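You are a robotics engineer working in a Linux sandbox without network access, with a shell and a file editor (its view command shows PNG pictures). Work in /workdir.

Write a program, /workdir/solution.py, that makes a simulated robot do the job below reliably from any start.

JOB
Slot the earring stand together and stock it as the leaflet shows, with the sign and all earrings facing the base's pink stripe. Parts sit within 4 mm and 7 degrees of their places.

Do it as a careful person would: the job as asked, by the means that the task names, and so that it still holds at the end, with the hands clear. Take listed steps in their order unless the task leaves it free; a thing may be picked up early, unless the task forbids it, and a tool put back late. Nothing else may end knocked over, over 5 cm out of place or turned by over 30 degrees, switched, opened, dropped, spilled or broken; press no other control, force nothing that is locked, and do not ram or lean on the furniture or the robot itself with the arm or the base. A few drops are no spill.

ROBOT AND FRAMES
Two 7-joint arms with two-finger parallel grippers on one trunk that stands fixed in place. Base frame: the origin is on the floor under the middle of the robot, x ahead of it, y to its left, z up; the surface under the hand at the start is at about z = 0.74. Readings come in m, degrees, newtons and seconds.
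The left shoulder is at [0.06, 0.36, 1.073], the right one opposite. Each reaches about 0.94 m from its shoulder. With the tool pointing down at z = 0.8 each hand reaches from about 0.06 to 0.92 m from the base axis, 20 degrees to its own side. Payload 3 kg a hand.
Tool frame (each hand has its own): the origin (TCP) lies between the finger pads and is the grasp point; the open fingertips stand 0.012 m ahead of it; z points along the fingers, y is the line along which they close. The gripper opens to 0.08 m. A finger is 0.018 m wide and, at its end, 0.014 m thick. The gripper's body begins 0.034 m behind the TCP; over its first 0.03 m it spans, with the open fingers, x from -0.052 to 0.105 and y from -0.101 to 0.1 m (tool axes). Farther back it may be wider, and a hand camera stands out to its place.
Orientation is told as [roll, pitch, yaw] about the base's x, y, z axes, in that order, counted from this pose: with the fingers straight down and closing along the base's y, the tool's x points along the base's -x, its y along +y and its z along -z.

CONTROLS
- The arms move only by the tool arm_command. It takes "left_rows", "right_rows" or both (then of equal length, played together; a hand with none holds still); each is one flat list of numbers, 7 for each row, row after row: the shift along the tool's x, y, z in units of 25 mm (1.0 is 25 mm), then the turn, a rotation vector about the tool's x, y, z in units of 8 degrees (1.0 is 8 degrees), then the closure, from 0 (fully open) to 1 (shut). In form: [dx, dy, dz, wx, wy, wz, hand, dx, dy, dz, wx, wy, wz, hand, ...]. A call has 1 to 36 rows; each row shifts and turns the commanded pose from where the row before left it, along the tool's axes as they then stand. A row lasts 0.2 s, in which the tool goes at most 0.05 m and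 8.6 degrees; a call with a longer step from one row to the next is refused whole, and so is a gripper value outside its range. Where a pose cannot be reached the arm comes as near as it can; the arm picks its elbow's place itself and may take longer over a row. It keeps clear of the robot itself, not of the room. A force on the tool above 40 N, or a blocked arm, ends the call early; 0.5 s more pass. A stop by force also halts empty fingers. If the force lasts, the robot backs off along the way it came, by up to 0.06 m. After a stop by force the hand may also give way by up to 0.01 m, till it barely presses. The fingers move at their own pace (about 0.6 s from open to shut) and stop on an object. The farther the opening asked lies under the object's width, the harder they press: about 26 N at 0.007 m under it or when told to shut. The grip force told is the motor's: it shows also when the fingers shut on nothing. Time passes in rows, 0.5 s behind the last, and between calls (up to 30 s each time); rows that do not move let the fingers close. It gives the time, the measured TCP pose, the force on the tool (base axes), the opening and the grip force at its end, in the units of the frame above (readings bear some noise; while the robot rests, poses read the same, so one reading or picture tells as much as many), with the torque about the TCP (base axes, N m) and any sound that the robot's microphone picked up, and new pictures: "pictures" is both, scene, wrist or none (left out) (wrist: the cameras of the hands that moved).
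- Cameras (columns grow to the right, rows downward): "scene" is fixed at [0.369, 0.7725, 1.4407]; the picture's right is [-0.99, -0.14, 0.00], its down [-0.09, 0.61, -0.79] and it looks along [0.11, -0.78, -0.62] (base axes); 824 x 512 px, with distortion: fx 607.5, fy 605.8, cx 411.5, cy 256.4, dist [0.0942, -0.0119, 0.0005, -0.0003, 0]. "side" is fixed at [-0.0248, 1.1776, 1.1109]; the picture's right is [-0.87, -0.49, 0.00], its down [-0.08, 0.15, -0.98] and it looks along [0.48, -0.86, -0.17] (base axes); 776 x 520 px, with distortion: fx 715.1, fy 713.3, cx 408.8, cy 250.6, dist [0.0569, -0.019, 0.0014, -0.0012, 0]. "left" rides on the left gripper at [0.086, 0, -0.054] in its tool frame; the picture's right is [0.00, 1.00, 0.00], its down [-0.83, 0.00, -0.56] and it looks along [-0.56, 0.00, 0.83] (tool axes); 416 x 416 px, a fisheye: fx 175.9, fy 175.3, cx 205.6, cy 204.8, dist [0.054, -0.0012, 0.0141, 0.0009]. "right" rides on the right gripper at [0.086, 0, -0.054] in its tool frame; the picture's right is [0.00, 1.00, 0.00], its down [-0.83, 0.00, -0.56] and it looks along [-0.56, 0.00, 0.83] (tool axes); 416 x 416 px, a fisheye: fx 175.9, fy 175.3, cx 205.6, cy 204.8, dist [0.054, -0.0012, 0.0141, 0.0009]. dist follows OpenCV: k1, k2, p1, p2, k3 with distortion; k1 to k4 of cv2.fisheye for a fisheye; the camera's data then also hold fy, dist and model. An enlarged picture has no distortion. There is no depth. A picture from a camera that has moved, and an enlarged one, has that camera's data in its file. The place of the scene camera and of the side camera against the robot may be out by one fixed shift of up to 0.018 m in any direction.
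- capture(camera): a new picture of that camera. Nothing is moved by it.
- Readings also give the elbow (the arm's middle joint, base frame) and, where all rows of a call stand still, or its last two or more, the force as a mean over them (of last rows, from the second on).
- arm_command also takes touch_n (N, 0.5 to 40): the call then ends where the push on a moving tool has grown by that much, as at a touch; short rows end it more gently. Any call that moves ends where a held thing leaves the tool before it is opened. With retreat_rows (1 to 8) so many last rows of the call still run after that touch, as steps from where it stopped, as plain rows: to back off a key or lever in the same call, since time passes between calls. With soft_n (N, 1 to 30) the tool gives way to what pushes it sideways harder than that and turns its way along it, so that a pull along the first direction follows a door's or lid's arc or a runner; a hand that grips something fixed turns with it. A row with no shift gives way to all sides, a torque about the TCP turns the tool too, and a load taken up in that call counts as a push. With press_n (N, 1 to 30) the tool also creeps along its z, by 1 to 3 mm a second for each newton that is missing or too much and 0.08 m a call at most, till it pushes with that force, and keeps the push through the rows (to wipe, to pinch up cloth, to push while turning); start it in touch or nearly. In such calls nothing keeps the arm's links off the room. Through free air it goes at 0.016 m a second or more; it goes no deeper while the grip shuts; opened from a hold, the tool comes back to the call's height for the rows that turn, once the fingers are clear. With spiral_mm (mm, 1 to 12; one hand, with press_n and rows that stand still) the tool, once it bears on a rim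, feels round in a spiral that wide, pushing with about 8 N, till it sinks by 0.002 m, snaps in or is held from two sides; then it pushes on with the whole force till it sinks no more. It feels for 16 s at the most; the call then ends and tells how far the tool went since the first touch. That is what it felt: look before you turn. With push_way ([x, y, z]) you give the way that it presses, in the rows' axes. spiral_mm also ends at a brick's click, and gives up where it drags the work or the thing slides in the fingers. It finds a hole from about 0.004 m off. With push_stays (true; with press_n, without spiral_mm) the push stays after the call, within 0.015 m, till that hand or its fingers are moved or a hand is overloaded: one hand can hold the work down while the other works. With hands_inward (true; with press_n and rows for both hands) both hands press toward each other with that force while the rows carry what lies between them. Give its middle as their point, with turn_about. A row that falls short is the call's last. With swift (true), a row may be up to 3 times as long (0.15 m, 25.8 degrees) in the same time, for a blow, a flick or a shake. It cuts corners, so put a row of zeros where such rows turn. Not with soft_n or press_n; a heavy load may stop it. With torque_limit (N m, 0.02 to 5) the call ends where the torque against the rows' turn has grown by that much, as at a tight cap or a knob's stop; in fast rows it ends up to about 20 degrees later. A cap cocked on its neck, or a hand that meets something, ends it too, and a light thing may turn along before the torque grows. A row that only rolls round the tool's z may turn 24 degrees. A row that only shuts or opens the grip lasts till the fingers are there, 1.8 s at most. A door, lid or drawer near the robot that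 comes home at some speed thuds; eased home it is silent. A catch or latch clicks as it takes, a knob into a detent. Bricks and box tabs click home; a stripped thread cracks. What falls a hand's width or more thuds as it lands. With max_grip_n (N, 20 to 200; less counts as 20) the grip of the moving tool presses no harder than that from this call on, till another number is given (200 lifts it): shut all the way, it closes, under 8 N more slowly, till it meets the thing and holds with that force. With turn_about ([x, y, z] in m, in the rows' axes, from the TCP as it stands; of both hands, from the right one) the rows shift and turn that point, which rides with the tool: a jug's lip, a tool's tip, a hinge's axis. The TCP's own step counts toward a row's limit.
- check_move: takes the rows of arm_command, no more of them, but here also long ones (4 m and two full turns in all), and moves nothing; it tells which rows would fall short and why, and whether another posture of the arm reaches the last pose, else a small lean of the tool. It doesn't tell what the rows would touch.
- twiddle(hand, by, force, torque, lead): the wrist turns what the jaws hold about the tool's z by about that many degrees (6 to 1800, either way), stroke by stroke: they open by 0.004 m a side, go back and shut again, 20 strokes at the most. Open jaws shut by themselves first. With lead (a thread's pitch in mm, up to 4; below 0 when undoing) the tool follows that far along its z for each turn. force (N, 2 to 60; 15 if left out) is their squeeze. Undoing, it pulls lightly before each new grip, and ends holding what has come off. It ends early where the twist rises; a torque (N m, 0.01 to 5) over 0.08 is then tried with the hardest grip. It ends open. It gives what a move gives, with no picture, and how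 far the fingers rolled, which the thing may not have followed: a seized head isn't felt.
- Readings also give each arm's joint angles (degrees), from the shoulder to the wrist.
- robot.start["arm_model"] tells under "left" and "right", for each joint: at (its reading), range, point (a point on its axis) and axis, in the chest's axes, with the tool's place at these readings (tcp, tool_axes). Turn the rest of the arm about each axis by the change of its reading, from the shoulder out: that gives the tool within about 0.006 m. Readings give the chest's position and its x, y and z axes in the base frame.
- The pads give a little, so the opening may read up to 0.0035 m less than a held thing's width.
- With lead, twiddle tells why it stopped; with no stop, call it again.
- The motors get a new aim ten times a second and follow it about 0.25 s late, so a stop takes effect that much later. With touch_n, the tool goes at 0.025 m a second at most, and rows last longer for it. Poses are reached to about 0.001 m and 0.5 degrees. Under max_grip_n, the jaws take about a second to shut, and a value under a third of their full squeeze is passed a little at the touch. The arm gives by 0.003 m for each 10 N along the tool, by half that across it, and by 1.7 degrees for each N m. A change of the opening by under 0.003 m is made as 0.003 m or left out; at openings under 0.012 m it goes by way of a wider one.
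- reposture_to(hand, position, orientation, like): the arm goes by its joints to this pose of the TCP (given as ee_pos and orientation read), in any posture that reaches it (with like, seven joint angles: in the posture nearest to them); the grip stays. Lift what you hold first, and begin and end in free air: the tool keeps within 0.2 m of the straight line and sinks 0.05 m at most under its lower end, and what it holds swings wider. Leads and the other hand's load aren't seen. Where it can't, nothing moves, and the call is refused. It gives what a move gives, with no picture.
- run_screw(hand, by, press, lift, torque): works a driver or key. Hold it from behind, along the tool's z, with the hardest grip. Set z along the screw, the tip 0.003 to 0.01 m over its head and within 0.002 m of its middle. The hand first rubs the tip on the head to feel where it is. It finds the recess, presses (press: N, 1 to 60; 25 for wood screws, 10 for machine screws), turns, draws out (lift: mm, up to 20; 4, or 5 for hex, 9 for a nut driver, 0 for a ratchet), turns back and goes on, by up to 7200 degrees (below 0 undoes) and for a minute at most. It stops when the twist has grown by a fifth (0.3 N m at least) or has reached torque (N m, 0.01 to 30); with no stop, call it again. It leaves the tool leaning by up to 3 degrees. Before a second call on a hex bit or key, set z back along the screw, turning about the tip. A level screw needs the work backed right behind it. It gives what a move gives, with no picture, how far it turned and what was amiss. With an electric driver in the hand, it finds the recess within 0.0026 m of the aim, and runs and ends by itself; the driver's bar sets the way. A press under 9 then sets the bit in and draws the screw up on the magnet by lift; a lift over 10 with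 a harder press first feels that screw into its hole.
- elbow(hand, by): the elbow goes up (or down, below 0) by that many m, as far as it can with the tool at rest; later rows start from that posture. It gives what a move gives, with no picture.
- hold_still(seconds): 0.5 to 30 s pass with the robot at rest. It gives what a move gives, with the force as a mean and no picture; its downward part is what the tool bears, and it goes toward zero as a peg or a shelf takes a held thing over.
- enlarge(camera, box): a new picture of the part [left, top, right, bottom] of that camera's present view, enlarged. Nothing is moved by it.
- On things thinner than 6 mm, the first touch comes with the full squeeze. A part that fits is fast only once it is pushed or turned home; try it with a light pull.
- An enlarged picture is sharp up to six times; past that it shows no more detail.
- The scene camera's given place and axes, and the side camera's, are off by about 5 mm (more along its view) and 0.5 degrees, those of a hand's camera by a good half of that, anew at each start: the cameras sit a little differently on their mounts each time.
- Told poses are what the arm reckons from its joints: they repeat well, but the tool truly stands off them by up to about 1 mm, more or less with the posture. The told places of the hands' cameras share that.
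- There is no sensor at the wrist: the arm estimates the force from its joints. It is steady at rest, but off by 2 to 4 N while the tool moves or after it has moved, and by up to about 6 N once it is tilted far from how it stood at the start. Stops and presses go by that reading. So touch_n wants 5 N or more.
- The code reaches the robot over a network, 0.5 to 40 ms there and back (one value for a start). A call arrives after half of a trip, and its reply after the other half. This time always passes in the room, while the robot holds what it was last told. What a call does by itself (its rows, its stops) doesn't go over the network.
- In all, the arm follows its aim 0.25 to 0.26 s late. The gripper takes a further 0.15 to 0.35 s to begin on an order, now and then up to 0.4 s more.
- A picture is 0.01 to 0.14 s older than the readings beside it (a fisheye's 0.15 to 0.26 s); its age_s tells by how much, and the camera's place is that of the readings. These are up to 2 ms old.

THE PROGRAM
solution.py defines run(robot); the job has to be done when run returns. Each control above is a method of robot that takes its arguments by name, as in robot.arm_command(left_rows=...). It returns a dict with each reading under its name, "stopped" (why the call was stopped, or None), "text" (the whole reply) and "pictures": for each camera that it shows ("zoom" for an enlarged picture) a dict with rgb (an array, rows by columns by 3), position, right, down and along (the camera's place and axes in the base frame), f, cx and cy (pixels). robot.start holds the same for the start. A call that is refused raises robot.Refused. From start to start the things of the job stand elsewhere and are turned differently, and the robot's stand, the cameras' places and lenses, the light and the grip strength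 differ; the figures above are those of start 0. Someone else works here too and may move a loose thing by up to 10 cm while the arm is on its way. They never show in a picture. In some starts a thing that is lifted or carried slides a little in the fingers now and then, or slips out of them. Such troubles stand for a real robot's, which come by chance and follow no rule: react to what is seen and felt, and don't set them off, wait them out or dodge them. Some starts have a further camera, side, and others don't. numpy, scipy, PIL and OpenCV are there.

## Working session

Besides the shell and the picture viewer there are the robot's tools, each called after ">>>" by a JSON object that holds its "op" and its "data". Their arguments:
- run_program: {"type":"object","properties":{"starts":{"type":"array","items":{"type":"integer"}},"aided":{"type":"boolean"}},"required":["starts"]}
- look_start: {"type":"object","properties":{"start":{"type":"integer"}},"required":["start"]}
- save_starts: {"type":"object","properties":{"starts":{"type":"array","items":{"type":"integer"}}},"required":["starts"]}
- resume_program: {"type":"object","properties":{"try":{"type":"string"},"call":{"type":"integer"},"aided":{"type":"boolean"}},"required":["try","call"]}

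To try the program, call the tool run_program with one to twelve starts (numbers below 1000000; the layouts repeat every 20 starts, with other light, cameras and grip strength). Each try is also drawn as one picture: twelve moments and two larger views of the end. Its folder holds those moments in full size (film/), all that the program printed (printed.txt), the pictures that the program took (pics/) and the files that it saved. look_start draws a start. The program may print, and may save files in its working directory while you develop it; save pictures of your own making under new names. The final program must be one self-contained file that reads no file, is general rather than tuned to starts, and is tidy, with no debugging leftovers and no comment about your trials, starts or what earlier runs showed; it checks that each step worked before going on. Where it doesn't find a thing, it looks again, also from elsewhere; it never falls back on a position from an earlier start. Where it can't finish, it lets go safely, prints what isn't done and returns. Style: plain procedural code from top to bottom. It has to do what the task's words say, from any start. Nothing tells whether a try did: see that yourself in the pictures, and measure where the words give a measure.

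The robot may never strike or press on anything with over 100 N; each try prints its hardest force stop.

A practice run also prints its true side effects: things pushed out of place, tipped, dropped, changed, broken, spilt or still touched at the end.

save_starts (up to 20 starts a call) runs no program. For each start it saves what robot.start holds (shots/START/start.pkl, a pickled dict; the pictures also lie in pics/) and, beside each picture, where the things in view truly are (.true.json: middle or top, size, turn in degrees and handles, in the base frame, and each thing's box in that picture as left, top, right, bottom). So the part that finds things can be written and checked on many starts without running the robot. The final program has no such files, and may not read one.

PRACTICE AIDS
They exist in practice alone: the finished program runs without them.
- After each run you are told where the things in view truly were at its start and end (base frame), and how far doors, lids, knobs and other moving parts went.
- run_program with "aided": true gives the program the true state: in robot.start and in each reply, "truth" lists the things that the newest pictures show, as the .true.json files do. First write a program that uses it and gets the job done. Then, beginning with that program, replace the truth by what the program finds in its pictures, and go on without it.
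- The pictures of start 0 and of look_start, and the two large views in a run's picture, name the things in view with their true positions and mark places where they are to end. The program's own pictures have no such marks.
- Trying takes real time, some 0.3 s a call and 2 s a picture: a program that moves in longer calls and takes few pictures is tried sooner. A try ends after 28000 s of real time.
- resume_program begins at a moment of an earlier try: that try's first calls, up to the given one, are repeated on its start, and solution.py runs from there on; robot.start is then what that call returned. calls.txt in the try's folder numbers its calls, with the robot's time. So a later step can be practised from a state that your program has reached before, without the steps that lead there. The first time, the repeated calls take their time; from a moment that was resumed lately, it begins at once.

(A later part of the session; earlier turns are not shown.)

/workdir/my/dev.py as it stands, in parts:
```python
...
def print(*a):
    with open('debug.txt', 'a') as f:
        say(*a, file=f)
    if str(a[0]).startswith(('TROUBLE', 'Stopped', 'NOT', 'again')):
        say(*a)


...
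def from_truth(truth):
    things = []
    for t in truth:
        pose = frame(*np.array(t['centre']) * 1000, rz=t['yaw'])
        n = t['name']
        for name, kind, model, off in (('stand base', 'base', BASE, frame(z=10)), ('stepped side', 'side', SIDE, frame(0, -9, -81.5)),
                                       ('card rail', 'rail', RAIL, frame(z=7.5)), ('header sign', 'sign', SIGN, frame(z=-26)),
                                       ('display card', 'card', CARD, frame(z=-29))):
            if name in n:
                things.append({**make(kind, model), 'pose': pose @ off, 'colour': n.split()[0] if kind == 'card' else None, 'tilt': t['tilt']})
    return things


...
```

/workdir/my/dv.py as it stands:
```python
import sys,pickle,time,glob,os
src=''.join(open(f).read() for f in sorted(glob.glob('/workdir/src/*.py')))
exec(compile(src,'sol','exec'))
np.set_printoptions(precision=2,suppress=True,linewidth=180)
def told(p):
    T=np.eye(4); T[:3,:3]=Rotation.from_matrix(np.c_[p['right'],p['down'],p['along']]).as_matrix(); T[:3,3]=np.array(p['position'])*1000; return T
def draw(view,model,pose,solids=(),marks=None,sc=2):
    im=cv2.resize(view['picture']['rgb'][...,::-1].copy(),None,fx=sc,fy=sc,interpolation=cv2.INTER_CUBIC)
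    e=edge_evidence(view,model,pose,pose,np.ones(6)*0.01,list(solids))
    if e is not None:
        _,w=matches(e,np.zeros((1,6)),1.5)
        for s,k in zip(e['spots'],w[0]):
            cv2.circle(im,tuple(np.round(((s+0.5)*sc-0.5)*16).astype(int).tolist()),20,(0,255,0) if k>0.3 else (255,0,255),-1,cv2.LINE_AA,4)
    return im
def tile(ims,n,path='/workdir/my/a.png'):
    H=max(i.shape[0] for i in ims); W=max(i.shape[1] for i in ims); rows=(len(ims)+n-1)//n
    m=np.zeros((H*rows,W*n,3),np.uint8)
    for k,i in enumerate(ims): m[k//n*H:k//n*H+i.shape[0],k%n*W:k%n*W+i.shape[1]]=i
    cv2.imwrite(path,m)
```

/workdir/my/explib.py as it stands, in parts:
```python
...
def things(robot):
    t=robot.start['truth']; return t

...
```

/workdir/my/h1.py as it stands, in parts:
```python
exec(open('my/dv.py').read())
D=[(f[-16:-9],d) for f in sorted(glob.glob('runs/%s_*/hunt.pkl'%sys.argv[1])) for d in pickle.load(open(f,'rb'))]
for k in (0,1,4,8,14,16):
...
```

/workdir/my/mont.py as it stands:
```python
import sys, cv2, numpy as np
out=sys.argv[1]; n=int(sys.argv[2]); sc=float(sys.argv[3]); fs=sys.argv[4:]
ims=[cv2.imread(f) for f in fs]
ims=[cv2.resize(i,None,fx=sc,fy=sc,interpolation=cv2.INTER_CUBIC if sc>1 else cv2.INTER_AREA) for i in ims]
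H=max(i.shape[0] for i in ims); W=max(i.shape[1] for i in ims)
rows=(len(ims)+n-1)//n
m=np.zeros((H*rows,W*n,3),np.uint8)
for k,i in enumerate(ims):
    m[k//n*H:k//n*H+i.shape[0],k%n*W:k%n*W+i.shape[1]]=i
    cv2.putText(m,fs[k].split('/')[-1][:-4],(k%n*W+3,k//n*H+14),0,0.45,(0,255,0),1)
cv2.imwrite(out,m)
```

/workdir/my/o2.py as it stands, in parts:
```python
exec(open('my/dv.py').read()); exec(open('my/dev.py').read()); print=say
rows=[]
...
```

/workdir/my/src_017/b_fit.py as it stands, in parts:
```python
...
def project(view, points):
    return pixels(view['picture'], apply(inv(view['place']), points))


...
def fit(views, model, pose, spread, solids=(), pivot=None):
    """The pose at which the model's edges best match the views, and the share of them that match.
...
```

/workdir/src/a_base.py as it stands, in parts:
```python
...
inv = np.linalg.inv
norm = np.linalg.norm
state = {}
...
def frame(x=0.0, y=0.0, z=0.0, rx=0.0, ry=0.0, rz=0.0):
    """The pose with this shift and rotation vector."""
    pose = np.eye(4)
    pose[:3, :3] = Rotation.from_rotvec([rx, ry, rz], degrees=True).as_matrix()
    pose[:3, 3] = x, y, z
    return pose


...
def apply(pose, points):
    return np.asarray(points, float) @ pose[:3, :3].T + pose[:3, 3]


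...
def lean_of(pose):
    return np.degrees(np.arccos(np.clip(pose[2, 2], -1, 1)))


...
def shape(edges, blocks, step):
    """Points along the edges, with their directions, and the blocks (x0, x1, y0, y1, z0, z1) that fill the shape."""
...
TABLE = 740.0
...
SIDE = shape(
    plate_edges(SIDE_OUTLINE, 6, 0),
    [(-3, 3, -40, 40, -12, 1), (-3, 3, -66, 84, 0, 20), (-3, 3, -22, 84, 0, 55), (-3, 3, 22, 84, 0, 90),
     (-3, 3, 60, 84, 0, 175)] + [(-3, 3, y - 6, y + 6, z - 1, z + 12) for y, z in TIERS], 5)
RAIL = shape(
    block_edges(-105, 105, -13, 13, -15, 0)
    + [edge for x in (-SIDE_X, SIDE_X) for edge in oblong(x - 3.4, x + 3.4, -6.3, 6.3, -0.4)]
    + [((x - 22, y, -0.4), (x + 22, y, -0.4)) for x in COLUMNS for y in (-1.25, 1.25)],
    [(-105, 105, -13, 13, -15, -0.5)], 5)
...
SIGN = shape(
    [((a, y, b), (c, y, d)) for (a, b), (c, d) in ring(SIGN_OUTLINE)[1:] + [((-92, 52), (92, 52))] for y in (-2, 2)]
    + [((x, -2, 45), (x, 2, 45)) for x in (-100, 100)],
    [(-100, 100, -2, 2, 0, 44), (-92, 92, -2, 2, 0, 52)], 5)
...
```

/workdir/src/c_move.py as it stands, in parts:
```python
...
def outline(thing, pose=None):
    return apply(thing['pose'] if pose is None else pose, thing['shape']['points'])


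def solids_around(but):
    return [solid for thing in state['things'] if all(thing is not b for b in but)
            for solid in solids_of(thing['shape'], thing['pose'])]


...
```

```bash
cd /workdir; cat > my/hunt.py <<'E'
def fresh_edges(view, known):
    """The picture's edges, as complex numbers of doubled direction, less those of the known things."""
    image = cv2.GaussianBlur(view['picture']['rgb'].astype(np.float32), (0, 0), 0.7)
    down, right = np.gradient(image, axis=(0, 1))
    slope = ((right + 1j * down) ** 2).sum(2)
    field = slope / (abs(slope) + KNEE ** 2)
    for thing in known:
        points = outline(thing)
        spots = project(view, points[apply(inv(view['place']), points)[:, 2] > 20])
        mask = np.zeros(field.shape, np.uint8)
        spots = np.round(np.clip(spots, -2000, 2000)).astype(np.int32)
        if thing['kind'] in ('leaflet', 'card') and len(spots):
            cv2.fillConvexPoly(mask, cv2.convexHull(spots), 1)
        for spot in spots:
            cv2.circle(mask, spot.tolist(), 4, 1, -1)
        field[mask > 0] *= 0.15
    return np.dstack([field.real, field.imag]).astype(np.float32)


KNEE = 6


def rummage(views, model, point, reach, known, count=8, N=150000):
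    """Likely poses of a thing that may lie in any way within reach of a point."""
    chance = np.random.default_rng(0)
    fields = [fresh_edges(view, known) for view in views]
    middle = model['points'].mean(0)
    picked = chance.permutation(len(model['points']))
    points, ways = (model['points'] - middle)[picked].astype(np.float32), model['ways'][picked].astype(np.float32)

    def scores(turns, spots, blur, used):
        total = 0
        for view, field in zip(views, fields):
            field = cv2.GaussianBlur(field, (0, 0), blur).view(np.complex64)[..., 0]
            field = np.pad(field, 1)
            back, picture = inv(view['place']), view['picture']
            turned = (back[:3, :3] @ turns).astype(np.float32)
            x, y, z = (turned @ points[:used].T + apply(back, spots).astype(np.float32)[..., None]).transpose(1, 0, 2)
            dx, dy, dz = (turned @ ways[:used].T).transpose(1, 0, 2)
            along = ((dx * z - x * dz) + 1j * (dy * z - y * dz)) ** 2
            row = np.clip(picture['cy'] + picture['f'] * y / z + 1.5, 0, len(field) - 1).astype(int)
            column = np.clip(picture['cx'] + picture['f'] * x / z + 1.5, 0, field.shape[1] - 1).astype(int)
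            total = total - (field[row, column] * along.conj() / (abs(along) + 0.1 * z * z)).real.mean(1)
        return total

    thin = np.eye(3)[np.argmin(np.ptp(points, axis=0))]
    flat = Rotation.align_vectors([(0, 0, 1)], [thin])[0]
    tips = chance.normal(size=(N, 3)) * chance.uniform(0, 0.6, (N, 1)) + chance.integers(2, size=(N, 1)) * [np.pi, 0, 0] * 0
    turns = (Rotation.from_euler('z', chance.uniform(0, 7, (N, 1))) * Rotation.from_rotvec(tips)
             * Rotation.from_euler('x', np.pi * chance.integers(2, size=(N, 1))) * flat).as_matrix()
    low = (turns[:, 2] @ points.T).min(1)
    spots = np.c_[point[:2] + chance.normal(size=(N, 2)) * reach / 2, TABLE - low + chance.exponential(20, N)]
    score = np.concatenate([scores(turns[k:k + 10000], spots[k:k + 10000], 6, 40) for k in range(0, N, 10000)])
    for keep, blur, tries in ((1500, 6, 12), (1000, 5, 12), (600, 4, 20), (400, 3, 25), (300, 3, 25), (200, 2, 40), (200, 2, 40), (100, 1.3, 60), (100, 1.3, 60)):
        best = np.argsort(-score)[:keep]
        size = blur * chance.uniform(0.1, 1.2, (keep, tries, 1)) * (np.arange(tries) > 0)[:, None]
        moves = chance.normal(size=(keep, tries, 6)) * size * (1, 1, 1, 0.015, 0.015, 0.01)
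        turns = Rotation.from_rotvec(moves[..., 3:].reshape(-1, 3)).as_matrix() @ turns[best].repeat(tries, 0)
        spots = (spots[best][:, None] + moves[..., :3]).reshape(-1, 3)
        score = scores(turns, spots, blur, 120) - ((turns[:, 2] @ points.T).min(1) + spots[:, 2] < TABLE - 4)
        best = score.reshape(keep, tries).argmax(1) + np.arange(keep) * tries
        turns, spots, score = turns[best], spots[best], score[best]
    poses = []
    for index in np.argsort(-score):
        pose = frame(*spots[index])
        pose[:3, :3] = turns[index]
        pose = pose @ frame(*-middle)
        if len(poses) < count and all(abs(apply(pose, points) - apply(other, points)).max() > 10 for other in poses):
            poses.append(pose)
    return poses
E
cat > my/h2.py <<'E'
exec(open('my/dv.py').read()); exec(open('my/hunt.py').read())
from multiprocessing import Pool
D=[(f[-16:-9],d) for f in sorted(glob.glob('runs/%s_*/hunt.pkl'%sys.argv[1])) for d in pickle.load(open(f,'rb'))]
MID={'side':(0,9,81.5),'rail':(0,0,-7.5),'sign':(0,0,26)}
NAME={'side':'stepped side','rail':'card rail','sign':'header sign'}
def one(k):
    n,d=D[k]; t0=time.time(); model={'side':SIDE,'rail':RAIL,'sign':SIGN}[d['kind']]
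    state['things']=d['things']
    poses=rummage(d['views'],model,d['point'],150,d['things'])
    t1=time.time()
    fits=[fit(d['views'],model,p,(3,3,3,2,2,2),solids_around([]),pivot=p@frame(*MID[d['kind']])) for p in poses]
    tr=[t for t in d['truth'] if t['name']==NAME[d['kind']]]
    def err(f): 
        c=apply(f['pose'],MID[d['kind']]); t=min(tr,key=lambda t:norm(c-np.array(t['centre'])*1000)); return norm(c-np.array(t['centre'])*1000),t['tilt']
    b=max(fits,key=lambda f:f['support'])
    s='%d %s %s best %.2f err %.0f tilt %d/%d | '%(k,n,d['kind'],b['support'],*err(b),lean_of(b['pose']))+' '.join('%.2f:%.0f'%(f['support'],err(f)[0]) for f in fits)+' t %.1f %.1f'%(t1-t0,time.time()-t1)
    im=cv2.resize(draw(d['views'][1],model,b['pose'],sc=1.5),(312,312),interpolation=cv2.INTER_AREA); cv2.putText(im,'%d %.2f'%(k,b['support']),(4,14),0,0.5,(0,255,255),1)
    return s,im
with Pool(int(os.cpu_count())) as p: R=p.map(one,range(len(D)),1)
for s,_ in R: print(s)
tile([im for _,im in R],5)
E
nproc; OMP_NUM_THREADS=1 OPENBLAS_NUM_THREADS=1 python3 my/h2.py 019
```

```text
2
0 start80 side best 0.70 err 1 tilt 90/90 | 0.70:1 0.70:1 0.30:18 0.28:19 0.23:188 0.17:215 0.36:40 0.17:267 t 2.9 0.7
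1 start80 rail best 0.93 err 1 tilt 180/179 | 0.30:396 0.41:421 0.93:1 0.47:413 0.37:419 0.33:414 0.73:1 0.93:1 t 2.8 0.5
2 start80 rail best 0.54 err 265 tilt 90/157 | 0.48:262 0.50:261 0.54:265 0.49:255 0.46:253 0.28:240 0.41:259 0.49:264 t 2.4 0.5
3 start80 sign best 0.45 err 945 tilt 90/49 | 0.45:945 0.39:948 0.28:953 0.26:937 0.32:957 0.30:963 0.27:946 0.30:933 t 2.3 0.4
4 start81 rail best 0.86 err 0 tilt 0/0 | 0.86:0 0.84:1 0.83:1 0.86:1 0.82:1 0.79:1 0.86:0 0.77:1 t 2.5 0.6
5 start81 sign best 0.81 err 0 tilt 90/87 | 0.78:0 0.81:0 0.70:1 0.81:0 0.81:0 0.81:0 0.81:0 0.80:0 t 2.6 0.5
6 start90 side best 0.22 err 20 tilt 90/90 | 0.22:36 0.22:20 0.22:28 0.19:31 0.14:43 0.21:25 0.19:50 0.18:35 t 2.4 0.9
7 start90 side best 0.67 err 1 tilt 90/89 | 0.67:1 0.18:58 0.34:32 0.40:11 0.19:79 0.25:40 0.17:53 0.12:105 t 2.4 0.7
8 start90 rail best 0.83 err 2 tilt 19/17 | 0.75:2 0.69:3 0.81:2 0.70:3 0.80:2 0.76:2 0.69:3 0.83:2 t 2.6 0.5
9 start90 sign best 0.48 err 166 tilt 113/142 | 0.48:166 0.41:168 0.40:152 0.33:142 0.43:168 0.42:152 0.29:145 0.44:170 t 2.5 0.4
10 start94 side best 0.74 err 2 tilt 90/90 | 0.74:2 0.74:2 0.74:2 0.74:2 0.74:2 0.74:2 0.48:20 0.74:2 t 2.7 0.8
11 start94 rail best 0.92 err 1 tilt 9/9 | 0.92:1 0.72:17 0.92:1 0.91:1 0.71:17 0.92:1 0.88:1 0.78:24 t 2.5 0.5
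12 start94 rail best 0.92 err 1 tilt 18/17 | 0.92:1 0.91:1 0.92:1 0.35:57 0.63:2 0.91:1 0.56:3 0.62:1 t 2.6 0.6
13 start95 side best 0.68 err 1 tilt 59/58 | 0.68:1 0.68:1 0.67:1 0.68:1 0.42:1 0.67:1 0.67:1 0.51:1 t 2.5 0.9
14 start95 rail best 0.83 err 0 tilt 3/2 | 0.82:1 0.82:1 0.78:1 0.82:1 0.83:0 0.78:1 0.83:0 t 2.4 0.5
15 start95 rail best 0.88 err 1 tilt 7/6 | 0.88:1 0.88:1 0.88:1 0.88:1 0.86:1 0.88:1 0.88:1 0.88:1 t 2.4 0.6
16 start95 sign best 0.78 err 1 tilt 7/7 | 0.51:5 0.52:4 0.78:1 0.36:9 0.40:17 0.33:11 0.28:19 0.41:5 t 2.3 0.4
```

View /workdir/my/a.png

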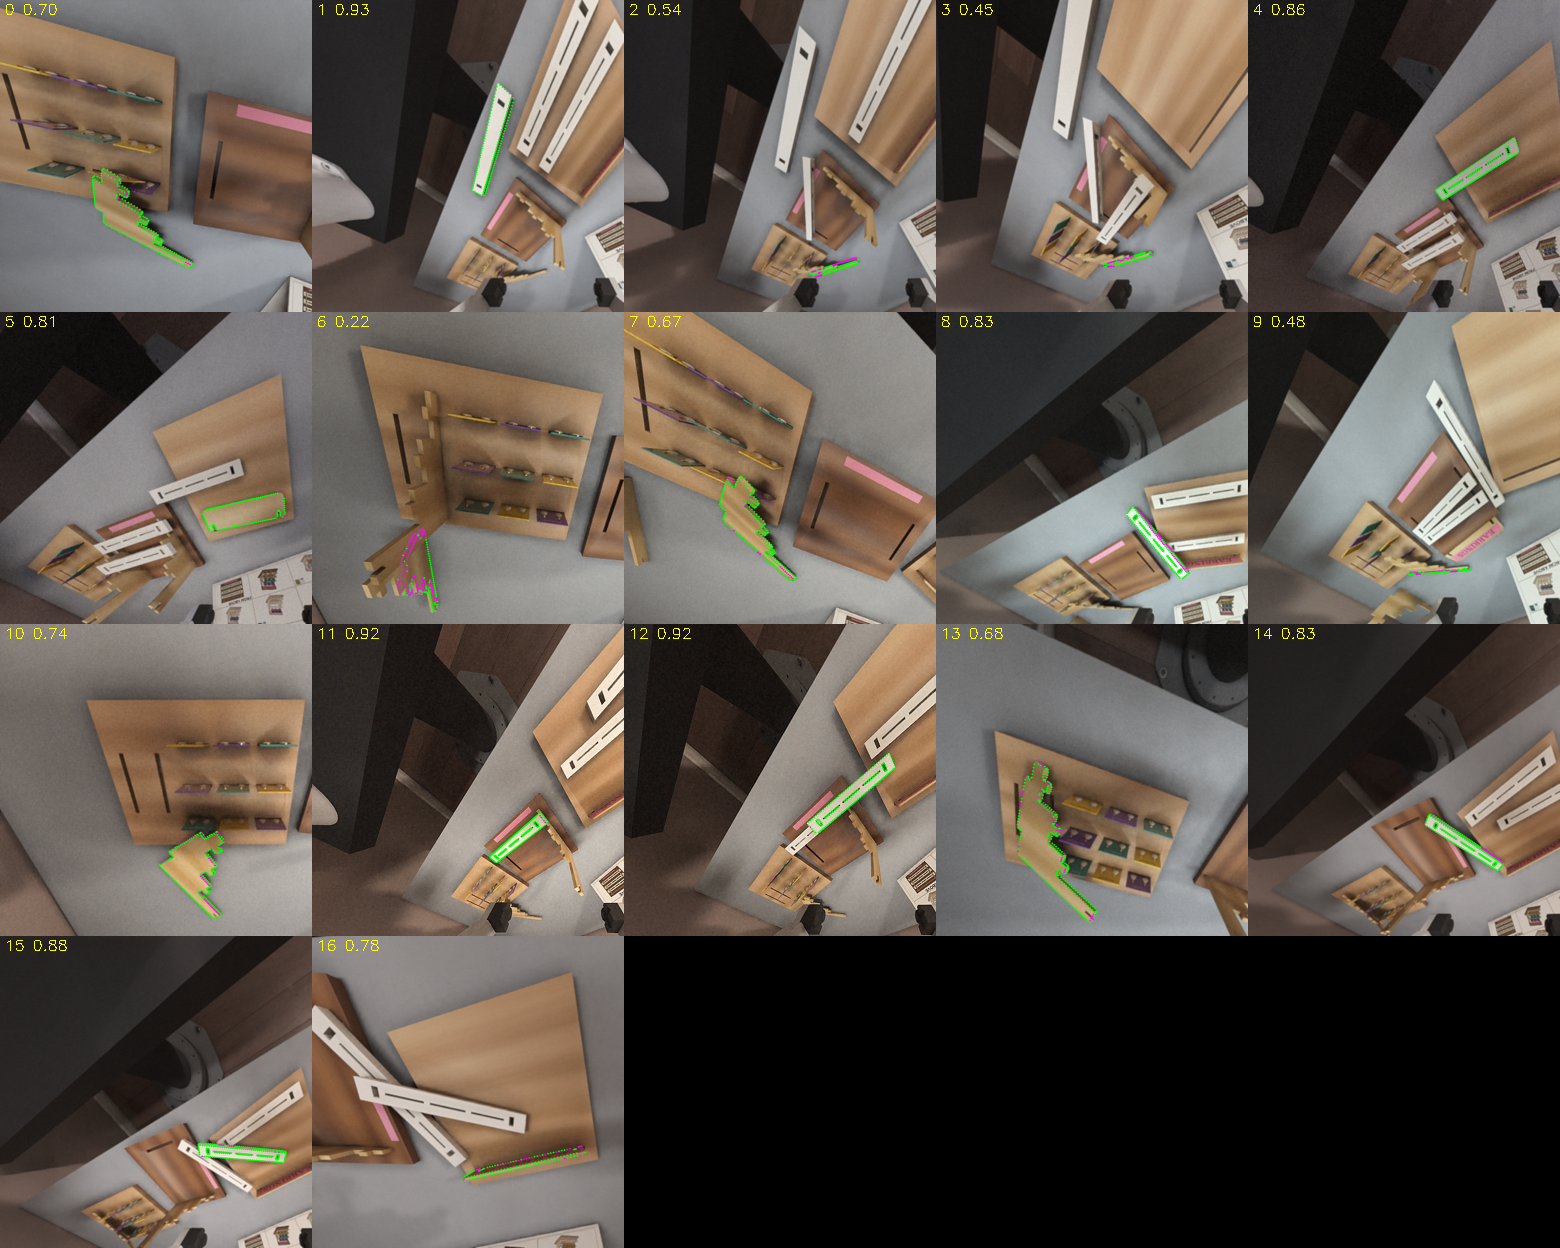

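```bash
cd /workdir; grep -E "recogn|refine|again|leaflet" runs/019_start93/debug.txt | cut -c1-120; ls runs/019_start93/film | tail -3; python3 my/mont.py my/a.png 2 1.2 $(ls runs/019_start93/pics/*.png | tail -1) runs/019_start93/film/$(ls runs/019_start93/film | tail -1)
```

```text
  0 leaflet 0.96 [ 785.68  191.12  737.81 -107.83]
  1 recognise 0.54 [510.93 -80.21 760.49  -3.86]
  2 recognise 0.64 [ 580.03 -332.4   759.65  -90.54]
  3 recognise 0.41 [512.5  205.62 747.95 100.71]
  12 refine 0.58 [-2.75  1.62 -0.3   0.14 -0.14  0.34]
  13 refine 0.38 [ 4.07 -1.82 -0.94 -0.18 -0.03 -0.15]
  24 refine 0.87 [-6.15 -3.38  0.54  0.08 -0.05 -0.72]
09_142s.png
10_168s.png
11_180s.png
```

View /workdir/my/a.png

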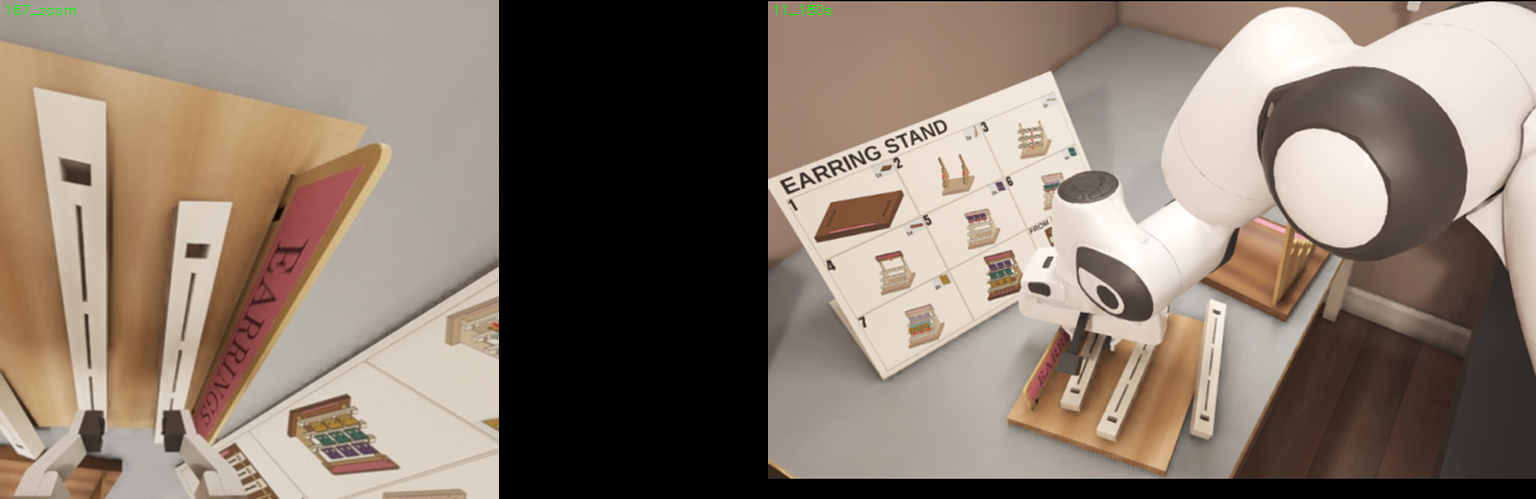

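```bash
cd /workdir; for d in runs/019_*; do echo $d; grep right $d/track.txt | awk -F'[][]' '{split($4,e,","); if (e[2]<-0.425) print $1,$2,$4,$6}' | sed 's/  */ /g' | head -4; done; sed 's/  */ /g' runs/019_start95/track.txt | grep right | head -40 | cut -c1-170
```

```text
runs/019_start80
runs/019_start81
runs/019_start85
runs/019_start90
runs/019_start92
runs/019_start93
runs/019_start94
runs/019_start95
2.0 right [ 505.7 -142.5 1067.3 0. -0. 0. ] [0.09, -0.3412, 1.3979] [20.5, -8.5, 5.3, 128.9, 0.9, 59.6, 25.3] [455. -0. 60. -71.]
3.6 right [ 366.4 -289.6 1060.7 0.2 -0.1 0. ] [-0.0899, -0.4041, 1.36] [15.2, -43.2, -2.2, 158.9, -1.5, 64.1, 14.2] [298. 0. 64. -58.]
11.1 right [ 365.4 -290.3 1061.1 0. -0. 0. ] [-0.0912, -0.4039, 1.3588] [15.1, -43.3, -2.2, 158.9, -1.6, 64.5, 14.2] [298. -0. 64. -58.]
25.0 right [ 420.5 -305.6 1070.3 0. 0.2 0. ] [-0.0367, -0.3902, 1.383] [13.7, -32.6, -4.7, 150.3, -2.8, 62.4, 11.1] [345. 0. 62. -54.]
51.5 right [ 381.7 -164. 1019.3 -0.5 -0. 30.7] [-0.0009, -0.3871, 1.3929] [28.2, -26.4, 3.5, 153.5, 1.2, 53.0, -0.2] [327. -1. 53. -46.]
52.6 right [352.1 -59.2 981.7 -0.2 0.1 53.3] [0.0511, -0.3499, 1.3989] [37.0, -14.6, 9.0, 149.0, 3.0, 45.7, -9.6] [352. -0. 46. -38.]
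53.8 right [323.4 46.2 945. -0.3 0.2 76.1] [0.1061, -0.29, 1.3891] [42.5, 0.3, 14.6, 138.9, -0.4, 41.1, -18.7] [405. -0. 41. -26.]
57.1 right [479.6 5.2 945.2 -0. -0.2 76. ] [0.171, -0.274, 1.3679] [33.4, 10.9, 7.8, 124.7, -2.1, 44.4, -33.4] [474. -0. 44. -10.]
59.9 right [447. 46. 918.2 -0.2 -0.1 37. ] [0.174, -0.251, 1.359] [40.6, 14.3, 5.9, 124.4, -2.5, 41.3, 11.2] [476. -0. 41. -55.]
61.4 right [420.5 79.5 896.7 0.1 0.2 5.9] [0.172, -0.226, 1.3489] [49.8, 17.6, 0.9, 123.2, -0.1, 39.2, 44.7] [482. 0. 39. -89.]
65.0 right [418.8 79.1 896.4 -0.1 0.2 44.8] [0.1779, -0.2321, 1.349] [44.0, 17.6, 6.8, 123.4, -3.2, 39.3, 8.1] [481. 0. 39. -51.]
66.5 right [414.8 80.2 896.1 -0.1 0.2 84. ] [0.184, -0.2378, 1.3491] [38.4, 17.7, 12.8, 123.7, -6.4, 39.3, -28.4] [479. -0. 39. -12.]
67.9 right [411.7 81. 896.1 -0.4 0.1 115. ] [0.189, -0.2428, 1.3489] [33.8, 17.9, 17.7, 124.0, -9.0, 39.2, -57.3] [477. -1. 39. 18.]
69.2 right [409.6 81.5 896.8 -0.6 -0.1 146.3] [0.194, -0.2488, 1.3491] [29.0, 18.2, 22.7, 124.3, -11.6, 39.2, -86.6] [476. -1. 38. 49.]
71.8 right [400.6 2.6 930.3 0.1 -0.1 114.8] [0.136, -0.2899, 1.3828] [26.4, 4.0, 20.4, 137.1, -2.0, 39.2, -66.5] [414. 0. 39. 23.]
73.3 right [391.6 -76. 965.5 0.2 0.1 84.2] [0.0699, -0.328, 1.3981] [23.1, -10.2, 17.8, 146.9, 4.7, 43.0, -47.0] [363. 0. 43. -1.]
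74.6 right [ 381.5 -153.4 999.4 -0.1 0.3 53.4] [0.0022, -0.36, 1.3941] [19.7, -23.9, 13.4, 154.1, 7.0, 49.7, -26.0] [324. -0. 49. -24.]
76.0 right [ 372. -232.1 1033.9 0.2 0.4 22.7] [-0.0629, -0.367, 1.375] [10.9, -36.4, 11.2, 158.1, 8.1, 58.3, -7.1] [302. 0. 58. -44.]
78.0 right [ 365.6 -289.7 1061.5 -0.1 -0.1 -0.4] [-0.1012, -0.353, 1.357] [2.5, -44.0, 9.9, 158.8, 7.5, 64.9, 6.9] [298. -0. 64. -59.]
88.8 right [ 366. -290.4 1061.7 -0.2 -0.1 -0.2] [-0.1001, -0.3531, 1.3571] [2.4, -43.8, 9.9, 158.7, 7.3, 64.8, 6.7] [299. -0. 64. -58.]
94.5 right [ 407.2 -280.9 1041. -0.1 -0. 39.4] [-0.04, -0.3751, 1.3839] [10.5, -32.6, 2.4, 155.0, 1.4, 57.5, -27.6] [320. -0. 58. -19.]
96.1 right [ 447.4 -271.5 1021.7 0.1 -0.2 78.5] [0.0182, -0.381, 1.3959] [17.8, -22.8, -4.9, 150.2, -2.2, 52.4, -63.9] [346. 0. 52. 21.]
97.7 right [ 487.1 -261.6 1001.7 0.4 -0.2 117.4] [0.0711, -0.3719, 1.3988] [23.9, -13.5, -10.9, 144.5, -2.9, 49.0, -102.2] [376. 1. 49. 60.]
99.0 right [ 520.1 -254.2 985.2 0.2 -0.9 148.8] [0.109, -0.358, 1.396] [26.9, -6.4, -14.1, 139.6, -1.3, 46.4, -135.0] [401. 1. 46. 92.]
100.3 right [ 551.7 -246.7 969.7 0.3 -0.5 180. ] [0.1439, -0.3399, 1.388] [27.6, 0.7, -14.7, 134.0, 0.8, 45.4, -167.6] [430. 0. 46. 122.]
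102.5 right [ 551.7 -287.3 958.3 -0.2 -0.2 179.8] [0.144, -0.3469, 1.3881] [25.1, 0.5, -16.6, 136.2, 0.3, 43.2, -171.6] [419. 0. 43. 126.]
105.0 right [ 552. -287.1 908.6 -0.2 -0.2 179.8] [0.1742, -0.3331, 1.378] [24.5, 6.6, -15.9, 137.8, 3.1, 35.9, -173.6] [411. 0. 36. 126.]
106.4 right [ 551.9 -287.1 908.8 -0.2 -0.2 179.8] [0.1742, -0.3331, 1.378] [24.4, 6.5, -15.8, 137.8, 3.1, 35.9, -173.6] [411. 0. 36. 126.]
107.6 right [ 551.8 -287.1 908.9 0.2 0. -179.9] [0.1742, -0.3331, 1.378] [24.4, 6.5, -15.7, 137.8, 3.1, 35.9, -173.9] [411. -0. 36. 127.]
108.7 right [ 551.3 -287. 926.7 0.2 0. -179.9] [0.1619, -0.338, 1.382] [24.4, 4.2, -15.8, 137.4, 1.9, 38.5, -173.0] [413. -0. 39. 127.]
110.9 right [ 529.3 -177.3 1001.8 -0.3 -0. 143.8] [0.1238, -0.3369, 1.3921] [28.4, -2.7, -7.0, 132.7, -0.6, 49.7, -122.0] [436. -0. 50. 77.]
113.0 right [ 512.2 -88.4 1001.9 -0.1 0.1 114.7] [0.136, -0.3139, 1.3869] [32.4, 1.2, -1.4, 127.9, -0.1, 50.9, -83.5] [460. -0. 51. 39.]
115.1 right [495.1 -0.5 943.6 -0. -0.2 85.2] [0.1751, -0.2679, 1.3651] [37.1, 12.1, 2.6, 123.1, -0.8, 44.7, -45.0] [482. 0. 45. 1.]
117.9 right [494.1 -0.3 924.7 -0.1 -0.1 85.2] [0.1791, -0.2601, 1.3602] [40.5, 13.9, -0.8, 123.8, 0.2, 42.2, -45.7] [479. -0. 42. 0.]
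120.4 right [493.8 0.1 910.7 -0.1 -0.1 85.2] [0.1851, -0.255, 1.3559] [40.5, 15.4, -0.7, 124.1, 0.1, 40.5, -45.5] [478. -0. 41. 0.]
121.9 right [493.7 0.4 909.7 -0.1 -0.1 85.2] [0.1852, -0.2539, 1.3549] [40.5, 15.5, -0.7, 124.1, 0.1, 40.3, -45.5] [478. -0. 40. 0.]
123.2 right [493.4 0.4 955.1 -0.1 -0.1 85.2] [0.1682, -0.269, 1.368] [40.2, 10.9, -0.4, 122.8, 0.0, 46.2, -45.3] [484. -0. 46. 0.]
125.1 right [513. -99.7 970.4 -0.3 -0.2 116.7] [0.1459, -0.3099, 1.3839] [32.2, 3.2, -2.2, 130.8, 0.0, 45.8, -86.7] [446. -0. 46. 42.]
126.5 right [ 531.4 -198.4 970.5 -0.2 -0.4 148.3] [0.135, -0.3352, 1.3901] [25.7, -0.6, -6.7, 135.6, 0.0, 44.8, -129.4] [422. 0. 45. 85.]
128.2 right [ 550.2 -298. 969.9 -0.3 0.3 179.5] [0.1351, -0.352, 1.3911] [19.8, -1.2, -12.5, 136.3, -0.7, 44.7, -171.6] [419. -0. 45. 127.]
```

```bash
cd /workdir; ls; ls my src; wc -l src/*.py my/dev.py my/hunt.py; cat my/build.sh; cat src/a_base.py
```

```text
my
pics
runs
shots
solution.py
src
start0
my:
a.png
b.png
build.sh
c.png
core.py
dev.py
drop.py
dv.py
e1.py
e2.py
e3.py
e4.py
e5.py
e6.py
ed1.py
ed2.py
explib.py
f1.py
f2.py
f3.py
h0.py
h1.py
h2.py
hunt.py
m1.py
m2.py
mont.py
o1.py
o2.py
o3.py
o3.txt
own.pkl
p1.py
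p2.py
p3.py
r1.py
r2.py
r3.py
r4.py
rect.py
s1.py
scenes0.png
scenes18.png
scenes9.png
show.py
src_017
st.py
sub.py
summ.py
t1.py
t2.py
t3.py
v1.py
v2.py
v3.py
v4.py
v5.py
v6.py
v7.py
v8.py

src:
a_base.py
b_fit.py
b_search.py
c_move.py
d_find.py
e_work.py
  169 src/a_base.py
  146 src/b_fit.py
   58 src/b_search.py
  228 src/c_move.py
  244 src/d_find.py
  320 src/e_work.py
   65 my/dev.py
   70 my/hunt.py
 1300 total
#!/bin/bash
# my/build.sh [dev files...]
cd /workdir
python3 - "$@" <<'P'
import sys,glob
parts=[open(f).read().strip('\n') for f in sorted(glob.glob('src/*.py'))+sys.argv[1:]]
open('solution.py','w').write('\n\n\n'.join(parts)+'\n')
P
python3 -c "import ast;ast.parse(open('/workdir/solution.py').read())" && wc -l solution.py
"""Slot the earring stand together and stock it in the order of its leaflet.

Lengths are in mm and angles in degrees; a pose is a 4 x 4 matrix in the robot's base frame.
The stand's frame lies in the middle of the base's top, with y pointing away from the pink stripe.
"""
import cv2
import numpy as np
from scipy.ndimage import gaussian_filter1d
from scipy.optimize import least_squares
from scipy.spatial.transform import Rotation

inv = np.linalg.inv
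norm = np.linalg.norm
state = {}


class Trouble(Exception):
    """A step did not work out."""


# ---------------------------------------------------------------- poses

def frame(x=0.0, y=0.0, z=0.0, rx=0.0, ry=0.0, rz=0.0):
    """The pose with this shift and rotation vector."""
    pose = np.eye(4)
    pose[:3, :3] = Rotation.from_rotvec([rx, ry, rz], degrees=True).as_matrix()
    pose[:3, 3] = x, y, z
    return pose


def six(pose):
    """The shift and rotation vector of a pose."""
    return np.r_[pose[:3, 3], Rotation.from_matrix(pose[:3, :3]).as_rotvec(degrees=True)]


def apply(pose, points):
    return np.asarray(points, float) @ pose[:3, :3].T + pose[:3, 3]


def wrap(angle):
    return (angle + 180) % 360 - 180


def unit(vector):
    return vector / norm(vector)


def angle_about(axis, first, second):
    return np.degrees(np.arctan2(np.cross(first, second) @ axis, first @ second))


def yaw_of(pose):
    """The turn of a pose about the vertical, read from its y axis."""
    return np.degrees(np.arctan2(-pose[0, 1], pose[1, 1]))


def lean_of(pose):
    return np.degrees(np.arccos(np.clip(pose[2, 2], -1, 1)))


def raised(pose, height):
    return frame(z=height) @ pose


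def blend(first, last, share):
    return first @ frame(*six(inv(first) @ last) * share)


DOWN = frame(ry=180)


# ---------------------------------------------------------------- shapes of the parts and of the hand

def ring(points):
    return [(points[i - 1], points[i]) for i in range(len(points))]


def oblong(x0, x1, y0, y1, z):
    return ring([(x0, y0, z), (x1, y0, z), (x1, y1, z), (x0, y1, z)])


def block_edges(x0, x1, y0, y1, z0, z1):
    uprights = [((x, y, z0), (x, y, z1)) for x in (x0, x1) for y in (y0, y1)]
    return oblong(x0, x1, y0, y1, z1) + oblong(x0, x1, y0, y1, z0) + uprights


def plate_edges(outline, thickness, axis):
    """The edges of a plate that is cut to an outline and is thin along the given axis."""
    faces = [[np.insert(np.array(p, float), axis, way * thickness / 2) for p in outline] for way in (-1, 1)]
    return ring(faces[0]) + ring(faces[1]) + list(zip(*faces))


def shape(edges, blocks, step):
    """Points along the edges, with their directions, and the blocks (x0, x1, y0, y1, z0, z1) that fill the shape."""
    points, ways = [], []
    for a, b in np.array(edges, float):
        length = norm(b - a)
        count = max(3, int(length / step))
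        points += [a + (b - a) * (k + 1) / (count + 1) for k in range(count)]
        ways += [(b - a) / length] * count
    return {'points': np.array(points), 'ways': np.array(ways), 'solids': [(np.eye(4), np.array(blocks, float))]}


def joined(parts):
    """One shape made of several (pose, shape)."""
    return {'points': np.concatenate([apply(pose, part['points']) for pose, part in parts]),
            'ways': np.concatenate([part['ways'] @ pose[:3, :3].T for pose, part in parts]),
            'solids': [solid for pose, part in parts for solid in solids_of(part, pose)]}


def solids_of(model, pose):
    return [(pose @ place, blocks) for place, blocks in model['solids']]


TABLE = 740.0
SIDE_X = 85.0
TIERS = ((-46.0, 20.0), (-2.0, 55.0), (40.0, 90.0))
COLUMNS = (0.0, -52.0, 52.0)
POST_Y, POST_TOP = 72.0, 175.0

BASE = shape(
    oblong(-110, 110, -90, 90, 0) + oblong(-110, 110, -90, 90, -20) + oblong(-70, 70, -84, -72, 0.1)
    + oblong(-88.15, -81.85, -40.3, 40.3, -0.2) + oblong(81.85, 88.15, -40.3, 40.3, -0.2),
    [(-110, 110, -90, 90, -20, -0.3)], 6)

SIDE_OUTLINE = [(-66, 0), (-66, 20), (-52, 20), (-52, 32), (-40, 32), (-40, 20), (-22, 20), (-22, 55), (-8, 55),
                (-8, 67), (4, 67), (4, 55), (22, 55), (22, 90), (34, 90), (34, 102), (46, 102), (46, 90), (60, 90),
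                (60, 175), (84, 175), (84, 0), (40, 0), (40, -12), (-40, -12), (-40, 0)]
SIDE = shape(
    plate_edges(SIDE_OUTLINE, 6, 0),
    [(-3, 3, -40, 40, -12, 1), (-3, 3, -66, 84, 0, 20), (-3, 3, -22, 84, 0, 55), (-3, 3, 22, 84, 0, 90),
     (-3, 3, 60, 84, 0, 175)] + [(-3, 3, y - 6, y + 6, z - 1, z + 12) for y, z in TIERS], 5)

RAIL = shape(
    block_edges(-105, 105, -13, 13, -15, 0)
    + [edge for x in (-SIDE_X, SIDE_X) for edge in oblong(x - 3.4, x + 3.4, -6.3, 6.3, -0.4)]
    + [((x - 22, y, -0.4), (x + 22, y, -0.4)) for x in COLUMNS for y in (-1.25, 1.25)],
    [(-105, 105, -13, 13, -15, -0.5)], 5)

SIGN_OUTLINE = [(100, 44), (100, 0), (88.5, 0), (88.5, 15), (81.5, 15), (81.5, 0),
                (-81.5, 0), (-81.5, 15), (-88.5, 15), (-88.5, 0), (-100, 0), (-100, 44)]
SIGN = shape(
    [((a, y, b), (c, y, d)) for (a, b), (c, d) in ring(SIGN_OUTLINE)[1:] + [((-92, 52), (92, 52))] for y in (-2, 2)]
    + [((x, -2, 45), (x, 2, 45)) for x in (-100, 100)],
    [(-100, 100, -2, 2, 0, 44), (-92, 92, -2, 2, 0, 52)], 5)

CARD = shape(block_edges(-22, 22, -0.75, 0.75, 0, 58), [(-22, 22, -0.75, 0.75, 0, 58)], 3)

CARD_NESTS = [frame(x, y, -10) for y in (-50, 0, 50) for x in (-55, 0, 55)]
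SIDE_NESTS = [frame(107), frame(157)]
CARD_TRAY = shape(oblong(-92, 179, -98, 91, 0), [(-92, 179, -98, 91, -18, -0.3)], 6)
KIT = joined([(np.eye(4), CARD_TRAY)] + [(nest, CARD) for nest in CARD_NESTS] + [(nest, SIDE) for nest in SIDE_NESTS])
SIGN_TRAY = shape(oblong(-120, 120, -194, 26, 10), [(-120, 120, -194, 26, -4, 9.7)], 6)
SIGN_KIT = joined([(np.eye(4), SIGN_TRAY), (np.eye(4), SIGN)])

LEAFLET = joined([(frame(rx=-30), shape(
    ring([(-210, 0, 4), (210, 0, 4), (210, 0, 306), (-210, 0, 306)])
    + [((-205, 1, z), (205, 1, z)) for z in range(20, 300, 15)], [(-210, 210, 0.5, 2, 4, 306)], 12))])

HAND_BODY = [(-26, 26, -88, 88, -110, -34), (-26, 26, -102, 102, -110, -44), (-57, -26, -17, 17, -88, -41),
             (-48, 48, -48, 48, -220, -100)]
HAND_CAMERA = [(74, 112, -14, 14, -87, -45), (26, 80, -7, 7, -101, -66)]


def finger_blocks(gap):
    half = gap / 2
    return [(-9.5, 9.5, half, half + 14.5, -10, 12), (-9.5, 9.5, -half - 14.5, -half, -10, 12),
            (-11, 11, half + 4, half + 26, -34, -9), (-11, 11, -half - 26, -half - 4, -34, -9)]
```

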